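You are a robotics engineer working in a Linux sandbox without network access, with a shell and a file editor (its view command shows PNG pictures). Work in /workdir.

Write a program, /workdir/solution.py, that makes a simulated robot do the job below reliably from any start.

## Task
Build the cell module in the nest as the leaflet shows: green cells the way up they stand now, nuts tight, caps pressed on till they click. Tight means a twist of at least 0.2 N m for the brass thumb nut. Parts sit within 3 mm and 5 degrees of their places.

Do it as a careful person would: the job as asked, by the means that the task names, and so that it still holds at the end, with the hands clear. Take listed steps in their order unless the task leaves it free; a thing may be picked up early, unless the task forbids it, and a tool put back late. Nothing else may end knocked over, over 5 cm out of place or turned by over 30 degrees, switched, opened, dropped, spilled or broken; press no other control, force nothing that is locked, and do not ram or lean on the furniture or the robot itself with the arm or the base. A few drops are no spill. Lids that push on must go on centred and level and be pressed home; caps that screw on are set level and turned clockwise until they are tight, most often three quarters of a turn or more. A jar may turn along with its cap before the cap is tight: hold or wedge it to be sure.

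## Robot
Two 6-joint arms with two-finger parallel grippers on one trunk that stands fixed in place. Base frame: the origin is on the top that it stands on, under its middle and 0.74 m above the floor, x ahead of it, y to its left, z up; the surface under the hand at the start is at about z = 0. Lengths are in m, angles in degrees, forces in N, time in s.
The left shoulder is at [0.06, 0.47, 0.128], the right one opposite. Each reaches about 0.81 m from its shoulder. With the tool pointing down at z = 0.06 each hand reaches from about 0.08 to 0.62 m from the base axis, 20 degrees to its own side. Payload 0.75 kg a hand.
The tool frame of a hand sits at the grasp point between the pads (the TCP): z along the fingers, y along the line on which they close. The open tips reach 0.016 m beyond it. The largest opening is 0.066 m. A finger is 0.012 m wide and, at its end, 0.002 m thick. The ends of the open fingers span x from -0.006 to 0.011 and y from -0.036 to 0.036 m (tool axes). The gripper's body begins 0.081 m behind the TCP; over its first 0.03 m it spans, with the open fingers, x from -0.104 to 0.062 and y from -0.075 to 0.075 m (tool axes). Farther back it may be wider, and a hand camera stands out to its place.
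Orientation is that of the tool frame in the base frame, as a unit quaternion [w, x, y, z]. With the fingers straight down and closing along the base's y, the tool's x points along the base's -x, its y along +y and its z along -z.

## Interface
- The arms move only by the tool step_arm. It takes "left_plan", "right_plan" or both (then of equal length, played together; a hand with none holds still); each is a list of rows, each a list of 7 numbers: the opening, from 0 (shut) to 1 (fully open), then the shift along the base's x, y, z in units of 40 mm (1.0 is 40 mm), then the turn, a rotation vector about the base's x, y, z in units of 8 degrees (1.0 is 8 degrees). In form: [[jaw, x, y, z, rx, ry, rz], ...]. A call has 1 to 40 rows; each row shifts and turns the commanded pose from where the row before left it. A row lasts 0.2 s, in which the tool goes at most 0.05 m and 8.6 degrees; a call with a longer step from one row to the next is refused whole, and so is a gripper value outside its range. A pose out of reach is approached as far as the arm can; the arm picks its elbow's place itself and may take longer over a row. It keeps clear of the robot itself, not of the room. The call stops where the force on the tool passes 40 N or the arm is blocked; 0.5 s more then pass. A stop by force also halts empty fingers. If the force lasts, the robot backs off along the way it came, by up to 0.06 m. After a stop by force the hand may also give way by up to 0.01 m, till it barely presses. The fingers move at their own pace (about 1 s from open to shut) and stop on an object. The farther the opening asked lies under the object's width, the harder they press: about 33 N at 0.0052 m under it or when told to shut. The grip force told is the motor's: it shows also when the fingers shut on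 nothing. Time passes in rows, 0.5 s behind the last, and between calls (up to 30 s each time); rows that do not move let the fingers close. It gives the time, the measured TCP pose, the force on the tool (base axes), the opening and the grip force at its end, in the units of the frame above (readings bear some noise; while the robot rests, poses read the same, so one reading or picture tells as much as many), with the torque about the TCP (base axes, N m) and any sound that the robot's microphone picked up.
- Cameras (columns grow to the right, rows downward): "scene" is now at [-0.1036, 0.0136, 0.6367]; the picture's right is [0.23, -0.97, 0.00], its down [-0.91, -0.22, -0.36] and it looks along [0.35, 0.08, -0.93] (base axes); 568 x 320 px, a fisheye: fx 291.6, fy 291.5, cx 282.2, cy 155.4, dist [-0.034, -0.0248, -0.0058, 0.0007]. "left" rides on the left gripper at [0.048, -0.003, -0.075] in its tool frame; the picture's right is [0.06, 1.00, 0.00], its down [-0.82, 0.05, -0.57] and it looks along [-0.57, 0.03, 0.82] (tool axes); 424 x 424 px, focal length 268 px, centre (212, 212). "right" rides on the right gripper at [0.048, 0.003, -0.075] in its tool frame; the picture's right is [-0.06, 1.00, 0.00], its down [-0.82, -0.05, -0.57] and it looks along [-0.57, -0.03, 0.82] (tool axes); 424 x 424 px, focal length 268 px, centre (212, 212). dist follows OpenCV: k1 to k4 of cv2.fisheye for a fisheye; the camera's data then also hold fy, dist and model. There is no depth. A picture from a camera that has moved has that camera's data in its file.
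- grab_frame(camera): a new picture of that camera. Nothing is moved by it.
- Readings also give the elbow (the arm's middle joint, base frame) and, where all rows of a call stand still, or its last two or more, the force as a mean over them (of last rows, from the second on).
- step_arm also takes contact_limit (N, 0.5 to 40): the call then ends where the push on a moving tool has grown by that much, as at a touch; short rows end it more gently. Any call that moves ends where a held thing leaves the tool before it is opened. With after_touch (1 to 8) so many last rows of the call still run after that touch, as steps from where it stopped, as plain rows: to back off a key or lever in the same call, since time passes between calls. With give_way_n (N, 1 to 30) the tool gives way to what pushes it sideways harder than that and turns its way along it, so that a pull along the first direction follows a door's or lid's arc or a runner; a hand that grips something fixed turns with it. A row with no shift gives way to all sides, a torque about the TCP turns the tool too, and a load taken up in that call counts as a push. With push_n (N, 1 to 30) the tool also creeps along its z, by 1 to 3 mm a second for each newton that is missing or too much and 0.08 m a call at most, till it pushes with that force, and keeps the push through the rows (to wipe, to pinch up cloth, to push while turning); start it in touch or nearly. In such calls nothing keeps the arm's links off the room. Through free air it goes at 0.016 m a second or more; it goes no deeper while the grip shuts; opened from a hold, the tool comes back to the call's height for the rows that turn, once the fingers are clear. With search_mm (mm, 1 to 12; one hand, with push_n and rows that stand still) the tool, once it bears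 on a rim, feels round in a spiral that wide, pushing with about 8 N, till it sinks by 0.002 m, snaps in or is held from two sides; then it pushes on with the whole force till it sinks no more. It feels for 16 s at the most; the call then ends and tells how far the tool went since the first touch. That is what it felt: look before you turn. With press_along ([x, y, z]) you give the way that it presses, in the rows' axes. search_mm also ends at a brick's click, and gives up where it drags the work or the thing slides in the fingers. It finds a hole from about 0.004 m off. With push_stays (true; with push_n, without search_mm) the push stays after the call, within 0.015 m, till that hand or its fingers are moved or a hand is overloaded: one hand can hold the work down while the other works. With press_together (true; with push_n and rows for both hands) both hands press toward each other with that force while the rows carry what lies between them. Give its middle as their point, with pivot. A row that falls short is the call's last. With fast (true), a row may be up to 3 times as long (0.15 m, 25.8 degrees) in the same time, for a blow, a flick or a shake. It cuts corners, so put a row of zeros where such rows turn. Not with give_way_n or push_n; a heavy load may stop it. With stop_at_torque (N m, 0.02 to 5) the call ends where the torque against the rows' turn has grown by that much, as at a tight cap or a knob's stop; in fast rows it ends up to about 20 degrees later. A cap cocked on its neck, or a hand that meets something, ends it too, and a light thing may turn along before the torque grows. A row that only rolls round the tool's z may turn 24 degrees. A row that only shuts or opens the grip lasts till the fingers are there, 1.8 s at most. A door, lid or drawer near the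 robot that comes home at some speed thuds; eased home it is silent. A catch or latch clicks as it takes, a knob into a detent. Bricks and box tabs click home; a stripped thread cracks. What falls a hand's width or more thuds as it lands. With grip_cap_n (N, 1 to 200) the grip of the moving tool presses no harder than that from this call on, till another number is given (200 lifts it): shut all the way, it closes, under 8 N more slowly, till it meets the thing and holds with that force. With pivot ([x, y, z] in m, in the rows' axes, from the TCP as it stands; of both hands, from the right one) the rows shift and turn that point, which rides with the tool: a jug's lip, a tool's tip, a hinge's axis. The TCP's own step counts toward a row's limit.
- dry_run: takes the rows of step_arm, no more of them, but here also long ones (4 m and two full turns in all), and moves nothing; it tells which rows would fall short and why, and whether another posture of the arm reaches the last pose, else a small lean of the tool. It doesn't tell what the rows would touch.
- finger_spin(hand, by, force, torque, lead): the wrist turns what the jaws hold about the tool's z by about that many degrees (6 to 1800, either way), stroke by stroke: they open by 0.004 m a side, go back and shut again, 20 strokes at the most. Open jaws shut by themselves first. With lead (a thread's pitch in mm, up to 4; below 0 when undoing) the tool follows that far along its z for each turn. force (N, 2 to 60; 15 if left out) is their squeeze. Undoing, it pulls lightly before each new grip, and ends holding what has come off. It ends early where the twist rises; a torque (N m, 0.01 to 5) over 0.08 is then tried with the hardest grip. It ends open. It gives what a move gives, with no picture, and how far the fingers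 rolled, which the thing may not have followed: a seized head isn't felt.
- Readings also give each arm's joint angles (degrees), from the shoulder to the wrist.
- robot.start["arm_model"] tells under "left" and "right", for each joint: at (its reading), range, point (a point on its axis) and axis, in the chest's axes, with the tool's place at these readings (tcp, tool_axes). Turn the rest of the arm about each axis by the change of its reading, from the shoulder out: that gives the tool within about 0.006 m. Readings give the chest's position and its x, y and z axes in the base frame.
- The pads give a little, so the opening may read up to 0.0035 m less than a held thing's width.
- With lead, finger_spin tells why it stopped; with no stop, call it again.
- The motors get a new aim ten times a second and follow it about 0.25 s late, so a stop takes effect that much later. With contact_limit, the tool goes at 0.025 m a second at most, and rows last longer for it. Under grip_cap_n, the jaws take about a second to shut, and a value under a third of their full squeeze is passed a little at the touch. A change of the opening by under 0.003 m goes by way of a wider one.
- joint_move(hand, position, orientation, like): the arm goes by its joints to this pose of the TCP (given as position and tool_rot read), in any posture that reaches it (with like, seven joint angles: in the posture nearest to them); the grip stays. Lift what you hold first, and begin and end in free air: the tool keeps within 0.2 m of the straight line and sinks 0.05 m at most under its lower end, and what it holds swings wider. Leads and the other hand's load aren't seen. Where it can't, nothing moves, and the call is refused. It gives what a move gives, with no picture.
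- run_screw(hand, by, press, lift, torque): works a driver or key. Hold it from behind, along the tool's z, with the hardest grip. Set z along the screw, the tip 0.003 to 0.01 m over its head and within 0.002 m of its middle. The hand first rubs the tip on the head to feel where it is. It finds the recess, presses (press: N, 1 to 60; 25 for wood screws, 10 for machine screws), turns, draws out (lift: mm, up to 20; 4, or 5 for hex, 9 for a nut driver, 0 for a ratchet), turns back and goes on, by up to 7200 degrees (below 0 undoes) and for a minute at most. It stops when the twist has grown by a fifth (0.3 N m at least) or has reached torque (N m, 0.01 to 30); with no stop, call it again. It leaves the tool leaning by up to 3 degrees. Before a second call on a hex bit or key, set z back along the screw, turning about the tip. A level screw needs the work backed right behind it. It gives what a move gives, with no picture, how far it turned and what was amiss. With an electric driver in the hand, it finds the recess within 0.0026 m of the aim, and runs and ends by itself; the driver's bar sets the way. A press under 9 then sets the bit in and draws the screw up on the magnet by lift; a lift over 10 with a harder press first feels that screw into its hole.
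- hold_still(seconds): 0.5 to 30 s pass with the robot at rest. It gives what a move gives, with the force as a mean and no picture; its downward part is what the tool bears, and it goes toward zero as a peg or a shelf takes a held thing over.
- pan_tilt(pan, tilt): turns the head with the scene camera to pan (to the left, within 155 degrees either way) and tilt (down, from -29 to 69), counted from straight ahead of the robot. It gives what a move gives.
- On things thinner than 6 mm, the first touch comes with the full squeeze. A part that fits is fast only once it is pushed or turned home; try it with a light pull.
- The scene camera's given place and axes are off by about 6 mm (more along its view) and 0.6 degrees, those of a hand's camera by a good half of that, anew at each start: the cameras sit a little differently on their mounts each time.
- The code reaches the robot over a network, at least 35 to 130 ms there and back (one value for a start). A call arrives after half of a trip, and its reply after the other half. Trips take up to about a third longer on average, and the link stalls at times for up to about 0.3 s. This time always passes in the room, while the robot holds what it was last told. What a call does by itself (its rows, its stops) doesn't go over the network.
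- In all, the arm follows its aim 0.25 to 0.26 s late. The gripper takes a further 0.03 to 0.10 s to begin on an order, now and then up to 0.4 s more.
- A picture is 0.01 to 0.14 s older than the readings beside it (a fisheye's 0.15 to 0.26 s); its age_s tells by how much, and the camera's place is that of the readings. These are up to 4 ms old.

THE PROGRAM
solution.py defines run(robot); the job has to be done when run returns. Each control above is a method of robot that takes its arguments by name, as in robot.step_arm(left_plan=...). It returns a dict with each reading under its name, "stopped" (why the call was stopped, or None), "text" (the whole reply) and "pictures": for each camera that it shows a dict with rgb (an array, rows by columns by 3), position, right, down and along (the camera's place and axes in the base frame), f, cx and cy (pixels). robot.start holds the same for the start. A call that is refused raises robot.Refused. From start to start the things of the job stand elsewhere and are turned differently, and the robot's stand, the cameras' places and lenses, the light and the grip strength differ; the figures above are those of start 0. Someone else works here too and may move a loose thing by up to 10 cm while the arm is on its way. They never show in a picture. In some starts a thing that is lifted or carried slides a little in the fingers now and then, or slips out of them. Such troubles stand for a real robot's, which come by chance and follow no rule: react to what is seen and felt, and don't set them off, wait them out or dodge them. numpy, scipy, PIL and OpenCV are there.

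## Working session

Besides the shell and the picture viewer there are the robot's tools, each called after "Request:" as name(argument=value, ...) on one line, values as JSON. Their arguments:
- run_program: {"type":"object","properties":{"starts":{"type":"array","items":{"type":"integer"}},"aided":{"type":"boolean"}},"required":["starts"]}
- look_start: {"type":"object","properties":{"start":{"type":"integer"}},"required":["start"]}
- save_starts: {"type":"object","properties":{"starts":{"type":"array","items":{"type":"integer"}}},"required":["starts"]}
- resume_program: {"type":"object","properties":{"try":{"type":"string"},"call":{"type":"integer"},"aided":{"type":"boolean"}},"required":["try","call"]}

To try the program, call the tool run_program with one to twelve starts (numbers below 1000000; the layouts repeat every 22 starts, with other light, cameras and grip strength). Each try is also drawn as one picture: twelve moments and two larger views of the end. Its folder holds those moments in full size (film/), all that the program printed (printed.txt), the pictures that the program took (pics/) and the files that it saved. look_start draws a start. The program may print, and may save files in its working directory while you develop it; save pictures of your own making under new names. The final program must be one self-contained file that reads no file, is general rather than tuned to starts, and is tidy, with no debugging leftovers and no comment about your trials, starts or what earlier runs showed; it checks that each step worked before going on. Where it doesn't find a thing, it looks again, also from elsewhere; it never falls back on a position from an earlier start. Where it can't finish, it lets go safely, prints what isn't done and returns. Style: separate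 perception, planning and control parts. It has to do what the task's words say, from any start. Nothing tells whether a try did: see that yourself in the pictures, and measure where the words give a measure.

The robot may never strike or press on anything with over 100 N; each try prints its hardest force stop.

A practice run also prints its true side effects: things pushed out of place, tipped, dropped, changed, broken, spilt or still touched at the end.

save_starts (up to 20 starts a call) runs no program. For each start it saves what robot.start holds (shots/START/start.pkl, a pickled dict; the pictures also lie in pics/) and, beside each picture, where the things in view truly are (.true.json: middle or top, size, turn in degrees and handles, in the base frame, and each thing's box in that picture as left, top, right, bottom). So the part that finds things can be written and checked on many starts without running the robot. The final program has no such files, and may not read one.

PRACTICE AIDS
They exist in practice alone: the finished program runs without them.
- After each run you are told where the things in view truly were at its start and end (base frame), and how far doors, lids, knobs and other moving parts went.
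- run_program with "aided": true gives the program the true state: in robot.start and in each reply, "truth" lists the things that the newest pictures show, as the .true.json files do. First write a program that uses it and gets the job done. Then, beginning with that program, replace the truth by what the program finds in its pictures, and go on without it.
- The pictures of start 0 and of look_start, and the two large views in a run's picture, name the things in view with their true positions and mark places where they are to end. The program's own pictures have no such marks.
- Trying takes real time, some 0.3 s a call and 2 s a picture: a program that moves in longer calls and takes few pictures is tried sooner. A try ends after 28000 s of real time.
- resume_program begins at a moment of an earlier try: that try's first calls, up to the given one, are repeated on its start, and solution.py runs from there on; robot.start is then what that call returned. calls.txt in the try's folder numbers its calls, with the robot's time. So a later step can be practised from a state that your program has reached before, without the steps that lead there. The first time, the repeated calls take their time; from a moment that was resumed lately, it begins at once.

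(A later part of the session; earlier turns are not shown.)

```bash
cd /workdir && cat src/30_views.py src/35_finding.py
```

```text
# ======================================================================================
# Perception: pictures, and fitting the edges of known shapes to them
# ======================================================================================

# By how many pixels an edge of each hue is seen too far out.
EDGE_BIAS = np.array([{"dark": -0.5, "green": -0.6, "blue": -0.9}.get(name, 0.0) for name in HUE_NAMES])
EDGE_NOISE = 0.35
VIEW_SPREAD = np.array([0.4, 0.4, 0.4, 0.1, 0.1, 0.1])
CLOSE_BY = 215.0


class Chart:
    """A grid of places on the bench; rows run along x and columns along y."""

    def __init__(self, low, high, step):
        self.low, self.high, self.step = np.array(low, float), np.array(high, float), step
        self.shape = tuple(int(count) + 1 for count in (self.high - self.low) // step)

    def points(self, z):
        places = self.low + self.step * np.moveaxis(np.indices(self.shape), 0, -1)
        return np.dstack([places, np.full(self.shape, z)])


BENCH = Chart((-30, -560), (620, 580), 2.0)


def dark_spots(image):
    """How much darker each pixel is than a small ring all around it."""
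    bright = image.max(2) + 0.15
    spots = np.zeros_like(bright)
    for radius in (3, 4.5, 7):
        around = np.zeros((17, 17), np.uint8)
        around[tuple((8 + radius * spokes(12)[:, :2]).round().astype(int).T)] = 1
        darkest, brightest = cv2.erode(bright, around), cv2.dilate(bright, around)
        spots = np.maximum(spots, (1 - bright / darkest) * ramp(darkest, 0.55, 0.7) * ramp(darkest / brightest, 0.6, 0.8))
    return cv2.GaussianBlur(cv2.dilate(ramp(spots, 0.05, 0.25), np.ones((2, 2))), (0, 0), 0.8)


def likeness(image, tint):
    """How much each pixel looks like a tint, from 0 to 1."""
    red, green, blue = np.moveaxis(image, -1, 0) + 0.03
    if tint == "spot":
        return dark_spots(image)
    if tint == "dark":
        return ramp(np.maximum(np.maximum(red, green), blue), 0.55, 0.4) * ramp(blue - red, 0.2, 0.12)
    if tint == "grey":
        return ramp(green, 0.45, 0.6) * ramp(np.abs(red - blue) / green, 0.3, 0.2)
    if tint == "paper":
        return ramp(red, 1.1, 1.25)
    if tint == "blue":
        return ramp(blue / red, 1.3, 1.6) * ramp(blue, 0.2, 0.3)
    if tint == "cream":
        return ramp(red / blue, 1.04, 1.12) * ramp(red / blue, 1.5, 1.35) * ramp(green, 0.8, 1.0)
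    if tint == "green":
        return ramp(green / blue, 1.25, 1.5) * ramp(green / red, 1.0, 1.1) * ramp(green, 0.2, 0.3)
    warm = ramp(red / blue, 1.35, 1.7) * ramp(red, 0.2, 0.3)
    yellowness = (green - blue) / np.maximum(red - blue, 1e-3)
    if tint == "brass":
        return warm * ramp(yellowness, 0.5, 0.6) * ramp(yellowness, 1.05, 0.95)
    if tint == "copper":
        return warm * ramp(yellowness, 0.14, 0.22) * ramp(yellowness, 0.6, 0.5)
    return warm * ramp(yellowness, 0.2, 0.12)


def camera_pose(picture):
    axes = Rotation.from_matrix(np.array([picture[k] for k in ("right", "down", "along")]).T)
    return frame(1000 * np.array(picture["position"]), axes.as_matrix())


def straightened(picture):
    """A picture as a pinhole camera would take it: colours, valid pixels, camera matrix."""
    rgb = picture["rgb"].astype(np.float32)
    matrix = np.array([[picture["f"], 0, picture["cx"] - 0.5],
                       [0, picture.get("fy", picture["f"]), picture["cy"] - 0.5], [0, 0, 1]])
    if "dist" not in picture:
        return rgb, np.ones(rgb.shape[:2], bool), matrix
    wide = np.array([[picture["f"], 0, 380], [0, picture["f"], 220], [0, 0, 1]])
    maps = cv2.fisheye.initUndistortRectifyMap(matrix, np.array(picture["dist"], float), np.eye(3),
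                                               wide, (760, 440), cv2.CV_32FC1)
    valid = cv2.remap(np.ones(rgb.shape[:2], np.float32), *maps, cv2.INTER_LINEAR) > 0.99
    return cv2.remap(rgb, *maps, cv2.INTER_CUBIC, borderMode=cv2.BORDER_REPLICATE), valid, wide


class View:
    """A picture, scaled so that the bench is (1, 1, 1), and the pose of its camera."""

    def __init__(self, picture, others, model=None, joints=None, opening=FULL_OPENING):
        rgb, self.valid, self.matrix = straightened(picture)
        self.image = cv2.GaussianBlur(np.maximum(rgb, 0), (0, 0), 0.7)
        self.size = np.array(self.image.shape[1::-1])
        self.model, self.joints, self.opening = model, joints, opening
        self.unsettled = camera_pose(picture)
        self.slack = np.zeros(6)
        self.others, self.tints = others, {}
        self.update()
        self.image /= self.bench_colour()

    def bench_colour(self):
        pixels = self.project(BENCH.points(0)[::3, ::3].reshape(-1, 3))
        columns, rows = pixels[self.shows(pixels)].round().astype(int).T
        colours = self.image[rows, columns]
        grey = (colours.min(1) > 0.65 * colours.max(1)) & (colours.mean(1) > 60)
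        return np.median(colours[grey], axis=0) if grey.sum() > 20 else np.float32(140)

    def update(self):
        """Takes over a new calibration or a new slack, the error of this one view."""
        if self.model is not None:
            self.unsettled = self.model.camera(self.joints)
        self.pose = nudged(self.unsettled, self.slack)
        self.eye = self.pose[:3, 3]
        self.clear = self.valid & ~self.silhouette(self.others, 2)
        if self.model is not None:
            self.tool = self.pose @ inverse(self.model.camera_in_tool())
            self.fingers = Thing("fingers", fingers_shape(round(self.opening)), self.tool)
            self.clear &= ~self.silhouette([self.fingers], 3)

    def between_fingers(self):
        """The same view for things in the hand, which may lie in front of the fingers."""
        view = copy.copy(self)
        view.clear = self.valid
        return view

    def project(self, points):
        """Pixels of points in the base frame; those behind the camera fall far outside."""
        local = (points - self.eye) @ self.pose[:3, :3]
        flat = local[..., :2] / np.maximum(local[..., 2:], 1e-3)
        return np.clip(flat * self.matrix.diagonal()[:2] + self.matrix[:2, 2], -1e4, 1e4)

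    def lay(self, layer, chart, z):
        """A layer of this view, laid onto a chart at height z."""
        plane = np.array([[0, chart.step, chart.low[0]], [chart.step, 0, chart.low[1]], [0, 0, z], [0, 0, 1]])
        return cv2.warpPerspective(layer, self.matrix @ inverse(self.pose)[:3] @ plane, chart.shape[::-1],
                                   flags=cv2.INTER_LINEAR | cv2.WARP_INVERSE_MAP)

    def tinted(self, tint):
        if tint not in self.tints:
            self.tints[tint] = likeness(self.image, tint)
        return self.tints[tint]

    def bench_weight(self):
        """How much each pixel tells about the bench: steep and near sight lines count most."""
        pixels = np.dstack([*np.indices(self.size[::-1], np.float32)[::-1], np.ones(self.size[::-1], np.float32)])
        down = -unit(pixels @ (self.pose[:3, :3] @ np.linalg.inv(self.matrix)).T)[..., 2]
        return (self.clear * ramp(down, 0.3, 0.55) * down * 300 / self.eye[2]).astype(np.float32)

    def shows(self, pixels, border=4):
        """Whether the pixels lie in the picture and beside the hand's own fingers."""
        inside = ((pixels > border) & (pixels < self.size - 1 - border)).all(-1)
        columns, rows = np.moveaxis(np.where(inside[..., None], pixels, 0).round().astype(int), -1, 0)
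        return inside & self.clear[rows, columns]

    def silhouette(self, things, grow=0):
        mask = np.zeros(self.image.shape[:2], np.uint8)
        for thing in things:
            for solid in thing.shape.solids:
                corners = carry(thing.pose, solid.corners)
                depth = (corners - self.eye) @ self.pose[:3, 2]
                ahead, behind = depth > 10, depth <= 10
                share = (depth[ahead, None] - 10) / (depth[ahead, None] - depth[behind])
                cut = corners[ahead, None] + share[..., None] * (corners[behind] - corners[ahead, None])
                if ahead.any():
                    pixels = self.project(np.vstack([corners[ahead], cut.reshape(-1, 3)]))
                    hull = cv2.convexHull(np.round(8 * pixels).astype(np.int32))
                    cv2.fillConvexPoly(mask, hull, 1, shift=3)
        return cv2.dilate(mask, np.ones((2 * grow + 1,) * 2, np.uint8)) > 0

    def edges_in_sight(self, table, obstacles):
        """The edge samples that this view shows, with their pixels and outward normals."""
        table = facing_edges(table, self.eye)
        table = table[self.shows(self.project(table[:, POINT]))]
        table = table[~obstacles.hide(self.eye, table[:, POINT])]
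        across = np.cross(table[:, ALONG], table[:, POINT] - self.eye)
        across *= np.where(dot(across, table[:, OUT]) < 0, -1, 1)[:, None]
        return table, self.project(table[:, POINT]), unit((across @ self.pose[:3, :3])[:, :2])

    def find_edges(self, pixels, normals, hues, reach):
        """How far along its normal each edge truly lies, and how strong it is."""
        if not len(pixels):
            return np.zeros(0), np.zeros(0)
        steps = np.arange(-reach - 1, reach + 1.01, 0.5)
        line = pixels[:, None] + steps[:, None] * normals[:, None]
        sideways = normals[:, None, ::-1] * (-1, 1)
        colours = sum(cv2.remap(self.image, (line + k * sideways).astype(np.float32), None,
                                cv2.INTER_CUBIC, borderMode=cv2.BORDER_REPLICATE) for k in (-1, 0, 1))
        profile = np.einsum("nsc,nc->ns", colours, HUE_MIXES[hues]) / 3
        fall = profile[:, :-2] - profile[:, 2:]
        fall = np.where((hues == HUE_NAMES.index("either"))[:, None], np.abs(fall), fall)
        before, here, after, steps = fall[:, :-2], fall[:, 1:-1], fall[:, 2:], steps[2:-2]
        peaks = np.where((here >= before) & (here > after), np.maximum(here, 0), 0)
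        best = np.arange(len(pixels)), (peaks * np.exp(-0.8 * (steps / reach) ** 2)).argmax(1)
        curve = np.minimum(before[best] - 2 * here[best] + after[best], -1e-6)
        fine = np.clip(0.25 * (before[best] - after[best]) / curve, -0.25, 0.25)
        return steps[best[1]] + fine - EDGE_BIAS[hues], peaks[best]


class Guess:
    """What is known of a thing's pose before a fit: a spread along and about the axes of a pivot."""

    def __init__(self, thing, spread, pivot=None):
        self.thing, self.pose = thing, thing.pose
        pivot = frame(thing.pose[:3, 3]) if pivot is None else pivot
        lever = np.eye(6)
        lever[:3, 3:] = np.radians(np.cross(np.eye(3), pivot[:3, 3] - thing.pose[:3, 3]).T)
        scaled = np.kron(np.eye(2), pivot[:3, :3].T) @ lever / np.asarray(spread, float)[:, None]
        self.weight = scaled.T @ scaled

    def pull(self):
        return self.weight @ step_between(self.thing.pose, self.pose)


def sliding(thing, spread=10.0, yaw=10.0):
    """The thing keeps its height and its tilt."""
    return Guess(thing, (spread, spread, 0.02, 0.01, 0.01, yaw))


def floating(thing, spread=10.0, angle=20.0):
    return Guess(thing, [spread] * 3 + [angle] * 3)


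class Matches:
    """The edges of some things in one view: how far off they are, and how that changes
    when a thing or the view is nudged."""

    def __init__(self, view, things, table, obstacles, reach):
        table, pixels, normals = view.edges_in_sight(table, obstacles)
        self.owners = table[:, OWNER].astype(int)
        self.misses, strengths = view.find_edges(pixels, normals, table[:, HUE].astype(int), reach)
        self.weights = (ramp(strengths, 0.012, 0.07) / (EDGE_NOISE * reach) ** 2
                        / (1 + (self.misses / (0.3 * reach)) ** 2) ** 2)
        self.met = ramp(strengths, 0.012, 0.03) * ramp(np.abs(self.misses), 1.3, 0.5)
        points = table[:, POINT]
        slopes = dot(view.project(points + 0.01 * np.eye(3)[:, None]) - pixels, normals).T / 0.01
        origins = np.array([thing.pose[:3, 3] for thing in things])[self.owners]
        self.of_thing = np.hstack([slopes, np.radians(np.cross(points - origins, slopes))])
        self.of_view = -np.hstack([slopes, np.radians(np.cross(points - view.eye, slopes))])


def all_matches(views, things, scene, reach):
    close = [length(view.eye - things[0].centre) < CLOSE_BY for view in views]
    tables, obstacles = {flag: edge_table(things, flag) for flag in set(close)}, Obstacles(scene)
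    return [Matches(view, things, tables[flag], obstacles, reach) for view, flag in zip(views, close)]


def agreement(views, things, scene):
    """For each thing the share of its edges that the views confirm, and how many they show."""
    met, seen = np.zeros(len(things)), np.zeros(len(things))
    for matches in all_matches(views, things, scene, 2):
        met += np.bincount(matches.owners, matches.met, len(things))
        seen += np.bincount(matches.owners, minlength=len(things))
    return met / np.maximum(seen, 1), seen


def fit(views, guesses, scene, reaches):
    """Moves each guessed thing until its edges meet those in the views. The scene hides what
    lies behind it, and each reach (pixels) is one round."""
    things = [guess.thing for guess in guesses]
    for reach in reaches:
        normal = np.array([guess.weight for guess in guesses])
        gradient = np.array([guess.pull() for guess in guesses])
        for matches in all_matches(views, things, scene, reach):
            weights = (np.arange(len(things))[:, None] == matches.owners) * matches.weights
            weighted = weights[:, None] * matches.of_thing.T
            normal += weighted @ matches.of_thing
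            gradient += weighted @ matches.misses
        for thing, step in zip(things, np.linalg.solve(normal, gradient[..., None])[..., 0]):
            thing.pose = nudged(thing.pose, step)


def adjust(views, guesses, scene, reaches, models=(), view_spread=VIEW_SPREAD):
    """Like fit, but the views and the given arm models move along with the things."""
    things = [guess.thing for guess in guesses]
    count = len(ArmModel.ERROR_SPREAD)
    view_at, model_at = 6 * len(things), 6 * (len(things) + len(views))
    for reach in reaches:
        normal = block_diag(*(guess.weight for guess in guesses), *(np.diag(view_spread ** -2.0) for _ in views),
                            *(np.diag(model.ERROR_SPREAD ** -2) for model in models))
        gradient = np.concatenate([*(guess.pull() for guess in guesses),
                                   *(-view.slack / view_spread ** 2 for view in views),
                                   *(-model.errors / model.ERROR_SPREAD ** 2 for model in models)])
        for number, (view, matches) in enumerate(zip(views, all_matches(views, things, scene, reach))):
            rows = np.zeros((len(matches.owners), len(gradient)))
            np.put_along_axis(rows, 6 * matches.owners[:, None] + np.arange(6), matches.of_thing, 1)
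            rows[:, view_at + 6 * number:][:, :6] = matches.of_view
            if view.model in models:
                effects = matches.of_view @ view.model.effects(view.joints)
                rows[:, model_at + count * models.index(view.model):][:, :count] = effects
            used = np.flatnonzero(rows.any(0))
            weighted = rows[:, used] * matches.weights[:, None]
            normal[np.ix_(used, used)] += weighted.T @ rows[:, used]
            gradient[used] += weighted.T @ matches.misses
        step = np.linalg.solve(normal, gradient)
        for number, thing in enumerate(things):
            thing.pose = nudged(thing.pose, step[6 * number:][:6])
        for number, model in enumerate(models):
            model.errors = model.errors + step[model_at + count * number:][:count]
        for number, view in enumerate(views):
            view.slack = view.slack + step[view_at + 6 * number:][:6]
            view.update()


# ======================================================================================
# Perception: finding the things on the bench
# ======================================================================================


def oblong(long, wide, yaw, reach, step):
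    """A mask of a rectangle on a grid."""
    steps = step * np.arange(-math.ceil(reach / step), math.ceil(reach / step) + 1)
    local = np.stack(np.meshgrid(steps, steps, indexing="ij"), axis=-1) @ turn(Z * yaw)[:2, :2]
    return np.prod(ramp(np.array([long, wide]) / 2 - np.abs(local), -step / 2, step / 2), axis=-1)


def peaks(scores, chart, least, apart):
    """The peaks in a stack of score maps, best first: score, map number, x and y."""
    best, found = scores.max(0), []
    places = chart.points(0)[..., :2]
    while best.max() > least and len(found) < 40:
        row, column = np.unravel_index(best.argmax(), best.shape)
        found.append((best[row, column], scores[:, row, column].argmax(), *places[row, column]))
        cv2.circle(best, (int(column), int(row)), round(apart / chart.step), 0, -1)
    return found


class Finder:
    """Lays several views over a part of the bench and proposes poses of things there."""

    def __init__(self, views, area=BENCH):
        self.views, self.fine, self.coarse = views, area, Chart(area.low, area.high, 4.0)
        self.weights = [view.bench_weight() for view in views]

    def overheads(self, tint, heights, chart, hidden=()):
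        """For each height, the share of the views that show the tint at each place."""
        layers = []
        for view, weight in zip(self.views, self.weights):
            weight = weight * ~view.silhouette([*STANDS, *hidden], 1)
            layers.append(np.dstack([weight * view.tinted(tint), weight]).astype(np.float32))
        sums = np.array([sum(view.lay(layer, chart, z) for view, layer in zip(self.views, layers))
                         for z in heights])
        return sums[..., 0] / (sums[..., 1] + 0.15)

    def oblongs(self, tint, z, size, yaws, least, hidden=(), border=None, band=10.0):
        """Poses of rectangles that have the tint (or whose border has), unlike their surroundings."""
        chart = self.coarse
        overhead, scores = self.overheads(tint, [z], chart, hidden)[0], []
        reach = math.hypot(*size) / 2 + 1.5 * band
        for yaw in yaws:
            inside = oblong(*size, yaw, reach, chart.step)
            around = oblong(*np.add(size, 2 * band), yaw, reach, chart.step) - inside
            if border:
                hollow = oblong(*np.subtract(size, 2 * border), yaw, reach, chart.step)
                inside, around = inside - hollow, around + hollow
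            kernel = (inside / inside.sum() - around / around.sum()).astype(np.float32)
            scores.append(cv2.filter2D(overhead, -1, kernel, borderType=cv2.BORDER_REPLICATE))
        return [level(x, y, 0, yaws[turned]) for _, turned, x, y in peaks(np.array(scores), chart, least, size[1])[:6]]

    def lumps(self, tint, heights, radius, least, hidden=()):
        """The middles of small lumps of a tint."""
        chart = self.fine if radius < 5 else self.coarse
        scores = np.array([cv2.GaussianBlur(overhead, (0, 0), 0.5 * radius / chart.step)
                           for overhead in self.overheads(tint, heights, chart, hidden)])
        return [np.array([x, y, heights[k]]) for _, k, x, y in peaks(scores, chart, least, 2 * radius + 3)]

    def columns(self, tint, heights, least, hidden=()):
        """The feet of upright columns of a tint."""
        scores = cv2.GaussianBlur(self.overheads(tint, heights, self.coarse, hidden).mean(0), (0, 0), 1.0)
        return [np.array([x, y, 0.0]) for _, _, x, y in peaks(scores[None], self.coarse, least, 17)]


def about_middle(name, middle, axes):
    return frame(middle - axes @ SHAPES[name].centre, axes)


def on_its_side(yaw):
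    return turn(Z * yaw) @ turn(Y * 90)


def bar_poses(stud_hole, pin_hole):
    """The poses of a bar with its holes at these points."""
    along = unit(stud_hole - pin_hole)
    across = unit(np.cross(Z, along))
    flat = np.column_stack([along, across, np.cross(along, across)])
    middle = np.array([(BAR_STUD_X + BAR_PIN_X) / 2, 0, BAR_TOP - 1])
    return [frame((stud_hole + pin_hole) / 2, flat @ turn(X * roll)) @ frame(-middle)
            for roll in (0, -35, 35, -70, 70, -105, 105, 180)]


def proposals(finder, name, known):
    """Where a thing may be: a list of places, each a list of the poses that it may have there."""
    def hiding(*names):
        return [thing for thing in known if thing.name in ("leaflet", *names)]

    if name in FIXTURES:
        tint, z, size, options = {"nest": ("cream", NEST_TOP, (212, 80), {"border": 10}),
                                  "rest": ("blue", 6, (250, 90), {}), "rack": ("dark", 15, (178, 136), {}),
                                  "leaflet": ("paper", 0, (420, 32), {"band": 20})}[name]
        poses = finder.oblongs(tint, z, size, np.arange(-120, -59, 3.0), 0.12, **options)
        return [[pose @ frame(-16 * Y * (name == "leaflet"))] for pose in poses]
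    if name in ("carrier", "plate"):
        size = np.array([CARRIER_LONG, CARRIER_WIDE]) + 0.3 * SHAPES[name].centre[2] * 2
        poses = finder.oblongs("dark", SHAPES[name].centre[2], size, np.arange(0, 180, 4.0), 0.3,
                               hiding("rack", "carrier", "plate"))
        return [[pose] for pose in poses]
    if name == "cell":
        upright = finder.columns("green", (15, 33, 43, 53), 0.25, hiding("cell"))
        lying = [(pose, z) for z in (9, 24) for pose in
                 finder.oblongs("green", z, (62, 16), np.arange(0, 180, 15.0), 0.4, hiding("cell"), band=5)]
        return [[frame(foot)] for foot in upright] + [
            [about_middle(name, pose[:3, 3] + Z * z, on_its_side(yaw_of(pose[:3, 0]) + end)) for end in (0, 180)]
            for pose, z in lying]
    if name.endswith("bar"):
        spots = finder.lumps("spot", np.arange(2, 40, 2.5), 1.5, 0.12, hiding("cell", "nut"))
        pairs = [(a, b) for number, a in enumerate(spots) for b in spots[:number]
                 if abs(length(a - b) - (BAR_STUD_X - BAR_PIN_X)) < 4]
        places = [bar_poses(a, b) + bar_poses(b, a) for a, b in pairs[:6]]
        if name == "copper bar":
            for z in (5, 17):
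                for pose in finder.oblongs("copper", z, (88, 18), np.arange(0, 180, 10.0), 0.3, hiding(), band=6)[:1]:
                    a, b = carry(pose, [(36, 0, z), (-36, 0, z)])
                    places.append(bar_poses(a, b) + bar_poses(b, a))
        return places
    tint, radius = {"nut": ("brass", NUT_RADIUS), "red cap": ("red", CAP_RADIUS), "black cap": ("dark", CAP_RADIUS)}[name]
    middles = finder.lumps(tint, np.arange(7, 44, 4.0), radius, 0.4, hiding("rack", "carrier", "plate") if tint == "dark" else hiding())
    ways_up = [np.eye(3), *(on_its_side(yaw) for yaw in range(0, 180, 30))]
    return [[about_middle(name, middle, axes) for axes in ways_up] for middle in middles[:8]]


def nearest_views(views, point, count=7):
    showing = [view for view in views if view.shows(view.project(point))]
    return sorted(showing, key=lambda view: length(view.eye - point))[:count]


def filling(views, thing, tint, points, obstacles):
    """How well the views show a tint at some points of a thing."""
    points, values = carry(thing.pose, points), [[0.5]]
    for view in views:
        pixels = view.project(points)
        columns, rows = pixels[view.shows(pixels) & ~obstacles.hide(view.eye, points)].round().astype(int).T
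        values.append(view.tinted(tint)[rows, columns])
    return np.concatenate(values).mean()


def credibility(views, things, scene):
    """How well the views bear out each of the things, from 0 to 1."""
    obstacles = Obstacles(scene)
    shares, seen = agreement(views, things, scene)
    scores = shares * seen / (seen + 10)
    for number, thing in enumerate(things):
        body = thing.shape.solids[0]
        inside = np.vstack([body.centre + share * (body.corners - body.centre) for share in (0.3, 0.7)])
        scores[number] *= ramp(filling(views, thing, thing.shape.tint, inside, obstacles), 0, 0.7)
        if thing.name == "aluminium bar":
            holes = [(x, 0, BAR_TOP) for x in (BAR_STUD_X, BAR_PIN_X)]
            scores[number] *= ramp(min(filling(views, thing, "spot", [hole], obstacles) for hole in holes), -0.2, 0.6)
    return scores


def plausible(thing, scene):
    """Whether a thing is neither sunk into the bench nor inside another. Cells fit into holes."""
    others = [other for other in scene if thing.name != "cell" or other.name not in ("rack", "carrier", "plate")]
    return (thing.corners[:, 2].min() > -5
            and Obstacles(others).gaps(carry(thing.pose, thing.shape.centres)).min() > -1.5)


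def best_fit(views, name, poses, scene):
    """Fits a thing from several poses; gives the best credibility and the thing as it fits there."""
    things = [make(name, pose) for pose in poses]
    views = nearest_views(views, things[0].centre)
    if things[0].shape.radii[0] > 60:
        fit(views, [sliding(thing) for thing in things], scene, (24, 16, 10, 6))
    guesses = [sliding(thing) if name in FIXTURES else floating(thing, 4, 15) for thing in things]
    fit(views, guesses, scene, (7, 5, 3, 2, 2))
    scores = credibility(views, things, scene) * [plausible(thing, scene) for thing in things]
    scores *= [1 - 0.15 * ramp(thing.tilt, 30, 150) for thing in things]
    scores *= 1 if len(views) > 1 or name in FIXTURES else 0.5
    return scores.max(), things[scores.argmax()]


def recognise(finder, name, known, least=0.0):
    """The things of a name that the views show besides the known ones, best first."""
    fits = [best_fit(finder.views, name, poses, known) for poses in proposals(finder, name, known)]
    found = []
    for score, thing in sorted(fits, key=lambda entry: -entry[0]):
        thing.score = score
        if score > least and plausible(thing, found):
            found.append(thing)
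    return found
```

```bash
cd /workdir && cat src/40_bench.py src/45_planning.py
```

```text
# ======================================================================================
# Perception: what is known of the bench
# ======================================================================================

# How many things there are of each name, and the credibility that a find must have.
STOCK = {"leaflet": (1, 0.15), "rack": (1, 0.15), "carrier": (1, 0.45), "plate": (1, 0.45), "cell": (12, 0.3),
         "nut": (2, 0.3), "red cap": (1, 0.25), "copper bar": (1, 0.4), "aluminium bar": (1, 0.45),
         "black cap": (1, 0.45)}
ROUND = ("cell", "nut", "red cap", "black cap")
SCENE_SPREAD = np.array([4, 4, 6, 0.5, 0.5, 0.5])


def upright_guess(thing, spread):
    """A thing that seems to stand on the bench is put level on it; others may still tilt."""
    if thing.tilt < 6 and abs(thing.pose[2, 3]) < 2.5:
        thing.pose = level(*thing.pose[:2, 3], 0, yaw_of(thing.pose[:3, 0]))
        return sliding(thing, spread, spread)
    return Guess(thing, (spread, spread, 1, 2, 2, spread))


class Bench:
    """The things that have been found, and those of them that are fitted in the module."""

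    def __init__(self):
        self.things, self.module = list(STANDS), {}

    def named(self, *names):
        return [thing for thing in self.things if thing.name in names]

    def loose(self, *names):
        return [thing for thing in self.named(*names or STOCK)
                if thing not in self.module.values() and thing.name not in FIXTURES]

    def without(self, *things):
        return [thing for thing in self.things if thing not in things]

    def missing(self):
        return [name for name, (count, _) in STOCK.items() if len(self.named(name)) < count]

    def find_nest(self, overview):
        """Finds the nest and the rest behind it in the head camera's view."""
        finder = Finder([overview])
        found = [thing for name in ("nest", "rest") for thing in recognise(finder, name, self.things, 0.1)[:1]]
        if len(found) == 2:
            adjust([overview], [sliding(thing) for thing in found], [], (3, 3, 2, 2), view_spread=SCENE_SPREAD)
            self.things += found
        return len(found) == 2

    def calibrate(self, views, models):
        """Finds the errors of the arms from their views of the blue rest, and then of the nest too."""
        marks, (rest,) = self.named("nest", "rest"), self.named("rest")
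        showing = [view for view in views if len(view.edges_in_sight(edge_table([rest]), Obstacles([]))[0]) > 25]
        for model in models:
            adjust([view for view in showing if view.model is model], [sliding(rest, 0.1, 0.1)], [],
                   (60, 50, 40, 30, 20, 15, 10, 7, 5, 3), [model])
        adjust(showing, [sliding(mark, 5, 1) for mark in marks], marks, (4, 3, 3, 2, 2), models)
        for view in views:
            view.update()
        return min(agreement([view for view in showing if view.model is model], [rest], marks)[0][0]
                   for model in models)

    def recalibrate(self, views, models):
        """Sharpens the arm models and the poses of the things together."""
        guesses = [upright_guess(thing, 2) for thing in self.named("nest", "rest") + self.loose()]
        adjust(views, guesses, self.things, (3, 2, 2), models)

    def take_stock(self, views, area=BENCH):
        """Seeks the missing things in some views."""
        finder = Finder(views, area)
        for name in self.missing():
            count, least = STOCK[name]
            if name == "leaflet":
                rest = self.named("rest")[0].pose[:2, 3]
                found = recognise(Finder(views, Chart(rest + (60, -400), rest + (260, 400), 2)), name, self.things, least)
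            else:
                found = recognise(finder, name, self.things, least)
            self.things += found[:count - len(self.named(name))]

    def confirm(self, thing, views):
        """Sharpens a thing's pose in some views, and tells whether it is still there."""
        others = self.without(thing)
        fit(views, [upright_guess(thing, 4)], others, (12, 8, 5, 3, 2, 2))
        thing.score = credibility(views, [thing], others)[0]
        return thing.score > 0.7 * STOCK[thing.name][1]

    def find_held(self, view, thing, in_hand):
        """Finds a thing in the fingers, where it may have slid or swung from its last pose in the
        hand. Gives its pose in the hand and the share of its edges that the view confirms."""
        pads = view.tool @ frame((PAD_X, 0, TIP - 6))
        spread = (1, 0.5, 0.8, 0.6, 3, 6 if thing.name.endswith("bar") else 0.8)
        changes = list(itertools.product((0, -3, 3, 6, 10), (0, -5, 5, -11, 11, -18, 18)))
        trials = [thing.at(nudged(pads, np.append(-slide * Z, swing * pads[:3, 1])) @ inverse(pads) @ view.tool @ in_hand)
                  for slide, swing in changes]
        near, scene = [view.between_fingers()], [view.fingers, *self.without(thing)]
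        fit(near, [Guess(trial, spread, pads) for trial in trials], scene, (9, 6, 4, 3, 2, 2))
        shares = agreement(near, trials, scene)[0]
        best = np.argmax(shares - np.abs(changes) @ (0.012, 0.002))
        thing.pose = trials[best].pose
        return inverse(view.tool) @ thing.pose, shares[best]

    def find_module(self, view):
        """Sharpens the pose of a close view, and that of the carrier in the nest with all it bears."""
        carrier = [part for part in self.module.values() if part.name == "carrier"]
        marks = carrier + self.named("nest", "rest")
        before = marks[0].pose
        guesses = [sliding(mark, 0.05, 0.02) if mark.name in FIXTURES else sliding(mark, 0.5, 0.3) for mark in marks]
        adjust([view], guesses, self.things, (6, 4, 3, 2, 2), view_spread=3 * VIEW_SPREAD)
        for part in self.module.values():
            if part.name != "carrier":
                part.pose = marks[0].pose @ inverse(before) @ part.pose


# ======================================================================================
# Planning: clearances, grips and ways
# ======================================================================================

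# Grades of room round the fingers: their gap to the thing, their margin to others, the cost.
ROOM = ((7.0, 4.5, 0.0), (4.5, 3.0, 0.7), (2.5, 1.5, 3.0))
BODY_MARGIN, BODY_CLEARANCE, TIP_CLEARANCE = 10.5, 4.0, 1.2
HOVER_RISE, HOVER_CLEARANCE = 45.0, 18.0
HOP_COST = 5.0
LEG_SHIFT, LEG_TURN = 32.0, 6.0


def surface(solids, spacing):
    """Points on the faces of solids, about the spacing apart."""
    points = []
    for solid in solids:
        for triangle in solid.corners[ConvexHull(solid.corners).simplices]:
            count = math.ceil(2 * length(triangle - np.roll(triangle, 1, 0)).max() / spacing)
            shares = [(a, b, count - a - b) for a in range(count + 1) for b in range(count + 1 - a)]
            points.append(np.array(shares) @ triangle / count)
    points = np.vstack([*(solid.corners for solid in solids), *points])
    return points[np.unique((points / spacing).round(), axis=0, return_index=True)[1]]


def finger_points(heights, spacing):
    """Points round both fingers at these tool z, and the side (1 or -1) of each."""
    sections = np.array([(z, *xs, *ys) for z, xs, ys in FINGER[::-1]])
    points = []
    for z in heights:
        x0, x1, y0, y1 = (np.interp(z, sections[:, 0], column) for column in sections.T[1:])
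        xs, ys = (np.linspace(a, b, 1 + math.ceil((b - a) / spacing)) for a, b in ((x0, x1), (y0, y1)))
        points += [(x, y, z) for x in xs for y in ys if x in (x0, x1) or y in (y0, y1)]
    return np.vstack([points, np.multiply(points, (1, -1, 1))]), np.repeat([1, -1], len(points))


TIP_POINTS = finger_points((16, 13, 10, 6, 1, -5, -12, -20, -28), 6.5)
ROOT_POINTS = finger_points((-40, -52, -64), 15.0)
PALM_POINTS = surface(PALM, 17.0)
FOREARM_POINTS = surface(FOREARM_SHAPE.solids, 25.0)


def opened(fingers, openings):
    points, sides = fingers
    return points + np.multiply.outer(np.multiply.outer(openings, sides / 2), Y)


def hand_points(opening):
    return np.vstack([opened(TIP_POINTS, opening), opened(ROOT_POINTS, opening), PALM_POINTS])


@functools.cache
def shape_points(name):
    return surface(SHAPES[name].solids, 12.0)


class Terrain:
    """The height of the things over the bench, round a place or everywhere."""

    def __init__(self, things, around=None):
        self.chart = Chart((-150, -720), (820, 720), 3.5) if around is None else Chart(around[:2] - 285, around[:2] + 285, 1.5)
        self.heights, self.widened = np.zeros(self.chart.shape, np.float32), {}
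        places = self.chart.points(0)[..., :2]
        for thing in things:
            for solid in thing.shape.solids:
                cells = self.cells(carry(thing.pose, solid.corners))
                patch = tuple(slice(indices.min(), indices.max() + 1) for indices in cells)
                planes = solid.planes @ inverse(thing.pose)
                tops = planes[:, 2] >= 0
                bounds = -(places[patch] @ planes[:, :2].T + planes[:, 3]) / (planes[:, 2] + np.where(tops, 1e-4, -1e-4))
                top, bottom = bounds[..., tops].min(-1), bounds[..., ~tops].max(-1)
                self.heights[patch] = np.maximum(self.heights[patch], np.where(top >= bottom, top, 0))

    def cells(self, points):
        return tuple(np.clip((points[..., k] - self.chart.low[k]) / self.chart.step + 0.5, 0, count - 1).astype(int)
                     for k, count in enumerate(self.chart.shape))

    def height(self, points, margin):
        """The greatest height within the margin of each point."""
        if margin not in self.widened:
            reach = round(margin / self.chart.step)
            disc = np.hypot(*np.mgrid[-reach:reach + 1, -reach:reach + 1]) < reach + 0.45
            self.widened[margin] = cv2.dilate(self.heights, disc.astype(np.uint8))
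        return self.widened[margin][self.cells(points)]

    def clearance(self, poses, points, margin):
        """For each pose, how far the points stay above all that lies within the margin of them."""
        placed = points @ np.swapaxes(poses[..., :3, :3], -1, -2) + poses[..., None, :3, 3]
        return (placed[..., 2] - self.height(placed, margin)).min(-1)

    def hover(self, pose, points):
        """The pose raised until the points are well clear of everything."""
        return shifted(pose, Z * max(HOVER_RISE, HOVER_CLEARANCE - self.clearance(pose, points, BODY_MARGIN)))


class Grips:
    """Ways to hold a thing: tool poses in its frame, with the width between the pads and a cost."""

    def __init__(self, tools, widths, costs):
        self.tools, self.widths, self.costs = np.array(tools), np.array(widths, float), np.array(costs, float)


def pinches(name):
    """Where a thing may be pinched: the point, the line of closing, the width, how far the
    fingertips reach beyond the point, and a cost."""
    if name == "cell":
        return [(z * Z, Y, 2 * CELL_RADIUS, beyond, cost)
                for z, beyond, cost in ((56, 9, 0), (59, 6, 0.5), (45, 6, 2), (33, 6, 2), (12, 6, 3))]
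    if name == "nut":
        return [(6.5 * Z, Y, 2 * NUT_RADIUS, 4, 0), (8.5 * Z, Y, 2 * NUT_RADIUS, 3, 2)]
    if name.endswith("cap"):
        return [(z * Z, Y, 2 * CAP_RADIUS, beyond, cost) for z, beyond, cost in ((11, 6, 0), (12, 3.5, 0.7), (7, 3.5, 1))]
    if name in ("carrier", "plate"):
        z, beyond = (23, 7) if name == "carrier" else (6, 4)
        return [(x * X + z * Z, side * Y, CARRIER_WIDE, beyond, abs(x) / 12) for x in (0, -12, 12, -28, 28) for side in (-1, 1)]
    posts = [(POST_X * X + z * Z, turn(Z * yaw) @ Y, 2 * POST_RADIUS, beyond, cost + abs(math.sin(math.radians(yaw))))
             for yaw in range(0, 360, 15) for z, beyond, cost in ((15, 6, 0), (17, 4, 1))]
    flanks = [(x * X + 2.5 * Z, side * Y, BAR_WIDE, 3, 4) for x in (8, -30) for side in (-1, 1)]
    return posts + flanks


@functools.cache
def grips_of(name):
    """The grips from all sides at which the hand is clear of the thing itself."""
    own, grips = Obstacles([make(name, np.eye(4))]), []
    for point, closing, width, beyond, cost in pinches(name):
        fingers = opened(TIP_POINTS, width + 7)
        body = np.vstack([opened(ROOT_POINTS, width + 7), PALM_POINTS])
        for spin in np.arange(-180, 180, 7.5) if name in ROUND else np.arange(-90, 91, 10):
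            approach = turn(closing * spin) @ -Z
            tool = frame(point, np.column_stack([np.cross(closing, approach), closing, approach]))
            tool = tool @ frame((-PAD_X, 0, beyond - TIP))
            if own.gaps(carry(tool, fingers), 3).min() > 0.5 and own.gaps(carry(tool, body), 9).min() > 8:
                grips.append((tool, width, cost))
    return Grips(*zip(*grips))


def likenesses(name, pose):
    """The poses in which a thing looks and fits the same as in this one."""
    if name in ROUND:
        across = np.cross(Z, pose[:3, 2])
        spin = yaw_of(across @ pose[:3, :3]) if length(across) > 0.05 else 0
        poses = [pose @ level(0, 0, 0, spin + yaw) for yaw in range(0, 360, 15)]
        flip = frame(NUT_TOP * Z, turn(Y * 180))
        return np.array(poses + [other @ flip for other in poses if name == "nut"])
    return np.array([pose @ level(0, 0, 0, yaw) for yaw in ((0,) if name.endswith("bar") else (0, 180))])


def posture_cost(model, tools, rises):
    """How awkward some tool poses are for an arm that must also hover above them."""
    above = tools.copy()
    above[:, 2, 3] += rises
    joints = model.joints(above)
    costs = (1.5 * ramp(joints[:, 2], 48, 28) ** 2 + ramp(joints[:, 4], 45, 15) + ramp(joints[:, 4], 105, 122)
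             + (joints[:, 3] / 110) ** 2 + (joints[:, 5] / 190) ** 4)
    steady = np.abs(joints - model.joints(tools)).max(1) < 45
    return np.where(model.reaches(tools) & model.reaches(above) & steady, costs, np.inf)


class Site:
    """A thing's pose, and for each arm and grip what it costs to hold the thing there."""

    def __init__(self, name, poses, grips, others, models, most_lean=82):
        self.poses, self.grips = poses, grips
        tools = poses[:, None] @ grips.tools
        lean, roll = angle_between(tools[..., :3, 2], -Z), np.abs(angle_between(tools[..., :3, 1], Z) - 90)
        usable = (lean < most_lean) & (roll < 17)
        usable[usable] = np.any([model.reaches(tools[usable]) for model in models], axis=0)
        self.gaps, costs = np.zeros(usable.shape), np.full((len(models), *usable.shape), np.inf)
        if usable.any():
            terrain = Terrain(others, poses[0, :3, 3])
            widths = np.broadcast_to(grips.widths, usable.shape)[usable]
            self.gaps[usable], room, rises = self.room(terrain, tools[usable], widths)
            rises = np.maximum(rises, terrain.hover(poses[0], shape_points(name))[2, 3] - poses[0, 2, 3])
            common = room + (lean[usable] / 40) ** 2 + (roll[usable] / 8) ** 2
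            for number, model in enumerate(models):
                costs[number][usable] = common + posture_cost(model, tools[usable], rises)
        self.best, self.costs = costs.argmin(1), costs.min(1) + grips.costs / 2

    @staticmethod
    def room(terrain, tools, widths):
        """For each tool pose: the fingers' gap, the cost of the room there, and the rise to hover."""
        body = np.minimum(terrain.clearance(tools, PALM_POINTS, BODY_MARGIN),
                          terrain.clearance(tools, opened(ROOT_POINTS, widths + 8), BODY_MARGIN))
        gaps, costs = np.zeros(len(tools)), np.full(len(tools), np.inf)
        for gap, margin, cost in ROOM:
            rest = np.flatnonzero(np.isinf(costs) & (body > BODY_CLEARANCE))
            fingers = opened(TIP_POINTS, np.minimum(widths[rest] + 2 * gap, FULL_OPENING))
            free = rest[terrain.clearance(tools[rest], fingers, margin) > TIP_CLEARANCE]
            gaps[free], costs[free] = gap, cost
        lowest = np.minimum(body, terrain.clearance(tools, opened(TIP_POINTS, widths + 8), BODY_MARGIN))
        return gaps, costs + ramp(body, 20, BODY_CLEARANCE), np.maximum(HOVER_RISE, HOVER_CLEARANCE - lowest)

    def choice(self, arm, grip):
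        """The likeness of the pose that suits an arm and a grip, and the fingers' opening there."""
        best = self.best[arm, grip]
        return self.poses[best], min(self.grips.widths[grip] + 2 * self.gaps[best, grip], FULL_OPENING)


class Move:
    """One carry of a thing, from a site to another, and the cost of the route that it begins."""

    def __init__(self, thing, source, target, cost, final):
        costs = source.costs + target.costs
        self.arm, grip = np.unravel_index(costs.argmin(), costs.shape)
        self.thing, self.cost, self.final = thing, cost, final
        self.grip, self.width = source.grips.tools[grip], source.grips.widths[grip]
        self.start, self.opening = source.choice(self.arm, grip)
        self.end, self.release = target.choice(self.arm, grip)


def free_spots(things, radius, count):
    """Places on the bench with room for a thing, the most central first."""
    terrain = Terrain(things)
    room = cv2.distanceTransform((terrain.heights == 0).astype(np.uint8), cv2.DIST_L2, 5) * terrain.chart.step
    places = terrain.chart.points(0)
    within = (places[..., 0] > 50 + radius / 2) & (places[..., 0] < 440) & (np.abs(places[..., 1]) < 380)
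    scores = np.minimum(room - radius, 45) / 45 - length((places - (170, 0, 0)) * (0.7, 1, 1)) / 350 + 2
    found = peaks(np.where(within & (room > radius + 12), scores, 0)[None], terrain.chart, 0, 75)
    return [np.array([x, y, 0]) for _, _, x, y in found[:count]]


def resting_poses(thing, others):
    """Poses in which a thing can be put down on the bench for a new grip."""
    name, corners = thing.name, thing.shape.corners
    ways_up = [turn(Z * yaw) for yaw in ((0,) if name in ROUND else range(0, 360, 45))]
    if name in ROUND and thing.tilt > 110:
        ways_up += [on_its_side(yaw) for yaw in range(0, 360, 45)]
    if name.endswith("bar") and thing.tilt > 60:
        ways_up += [axes @ turn(X * roll) for axes in ways_up for roll in (-35, 35)]
    spots = free_spots(others, length((corners - thing.shape.centre)[:, :2]).max(), max(3, 40 // (len(ways_up) + 3)))
    return [about_middle(name, spot - Z * ((corners - thing.shape.centre) @ axes[2]).min(), axes)
            for spot in spots for axes in ways_up]


def plan_move(bench, things, goal, models, most_lean):
    """The first carry of the cheapest route that takes one of the things to the goal, if need be
    by way of the bench. Without a goal, the route ends anywhere on the bench."""
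    name, grips = things[0].name, grips_of(things[0].name)

    def site(pose, others, **options):
        return Site(name, likenesses(name, pose), grips, others, models, **options)

    sources = [site(thing.pose, bench.without(thing)) for thing in things]
    targets = [] if goal is None else [site(goal, bench.without(things[0]), most_lean=most_lean)]
    for detour in (False, True):
        if detour:
            awkward = max(things, key=lambda thing: thing.tilt)
            targets += [site(pose, bench.without(awkward)) for pose in resting_poses(awkward, bench.things)]
        costs = np.array([target.costs for target in targets]).reshape(len(targets), grips.costs.size * len(models))
        remaining = np.array([0 if (number == 0 if goal is not None else target.poses[0, 2, 2] > 0.99) else np.inf
                              for number, target in enumerate(targets)])
        hops = np.array([(costs + row).min(1) for row in costs]) + HOP_COST
        for _ in range(2 * detour):
            remaining = np.minimum(remaining, (hops + remaining).min(1, initial=np.inf))
        routes = np.array([(costs + source.costs.ravel()).min(1) + remaining for source in sources])
        if routes.min(initial=np.inf) < (np.inf if detour else 1.6 * HOP_COST):
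            first, second = np.unravel_index(routes.argmin(), routes.shape)
            return Move(things[first], sources[first], targets[second], routes.min(), goal is not None and second == 0)
    return None


def lying_on(thing, others, margin=0.0, depth=3.0):
    """Those of the others that reach over a thing, or at most so deep into it."""
    terrain, found = Terrain([thing], thing.centre), []
    for other in others:
        points = carry(other.pose, shape_points(other.name))
        heights = terrain.height(points, margin)
        if ((heights > 0) & (points[:, 2] > heights - depth)).any():
            found.append(other)
    return found


def joint_leg(model, start, end):
    """Joint angles from start (left out) to end, in steps that fit into rows."""
    poses = [model.nominal(start + share * (end - start)) for share in np.linspace(0, 1, 7)]
    steps = np.array([step_between(a, b) for a, b in zip(poses, poses[1:])])
    count = max(1, math.ceil(6 * max(length(steps[:, :3]).max() / LEG_SHIFT, length(steps[:, 3:]).max() / LEG_TURN)))
    return np.linspace(start, end, count + 1)[1:]


def raised(model, joints, rise):
    """The joints with the tool higher: straight up if that is in reach, else by the shoulder."""
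    pose = model.tool(joints)
    if model.reaches(shifted(pose, Z * rise)) and rise < 120:
        return model.joints(shifted(pose, Z * rise))
    radius = max(250, length(pose[:2, 3] - model.shoulder[:2]))
    return joints - np.eye(6)[1] * min(math.degrees(rise / radius), joints[1] - JOINT_LOW[1] - 5)


def plan_way(model, start, end, terrain, points):
    """Legs of joint angles on which the points (in the tool's frame) and the forearm pass
    over the terrain, as low as they can; None if there is no such way."""
    lowest = [carry(model.tool(joints), points)[:, 2].min() for joints in (start, end)]
    for height in (0, 85, 115, 150, 200, 270, 350):
        stops = [start, *(raised(model, joints, height - low) if height > low + 2 else joints
                          for joints, low in zip((start, end), lowest)), end]
        across = np.linspace(stops[1], stops[2], 3 * len(joint_leg(model, stops[1], stops[2])) + 1)
        tools, forearms = np.array([(model.tool(joints), model.links(joints)[1]) for joints in across]).swapaxes(0, 1)
        if (terrain.clearance(tools, points, BODY_MARGIN).min() > 11
                and terrain.clearance(forearms, FOREARM_POINTS, 2 * BODY_MARGIN).min() > 11):
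            return [joint_leg(model, a, b) for a, b in zip(stops, stops[1:]) if a is not b]
    return None
```

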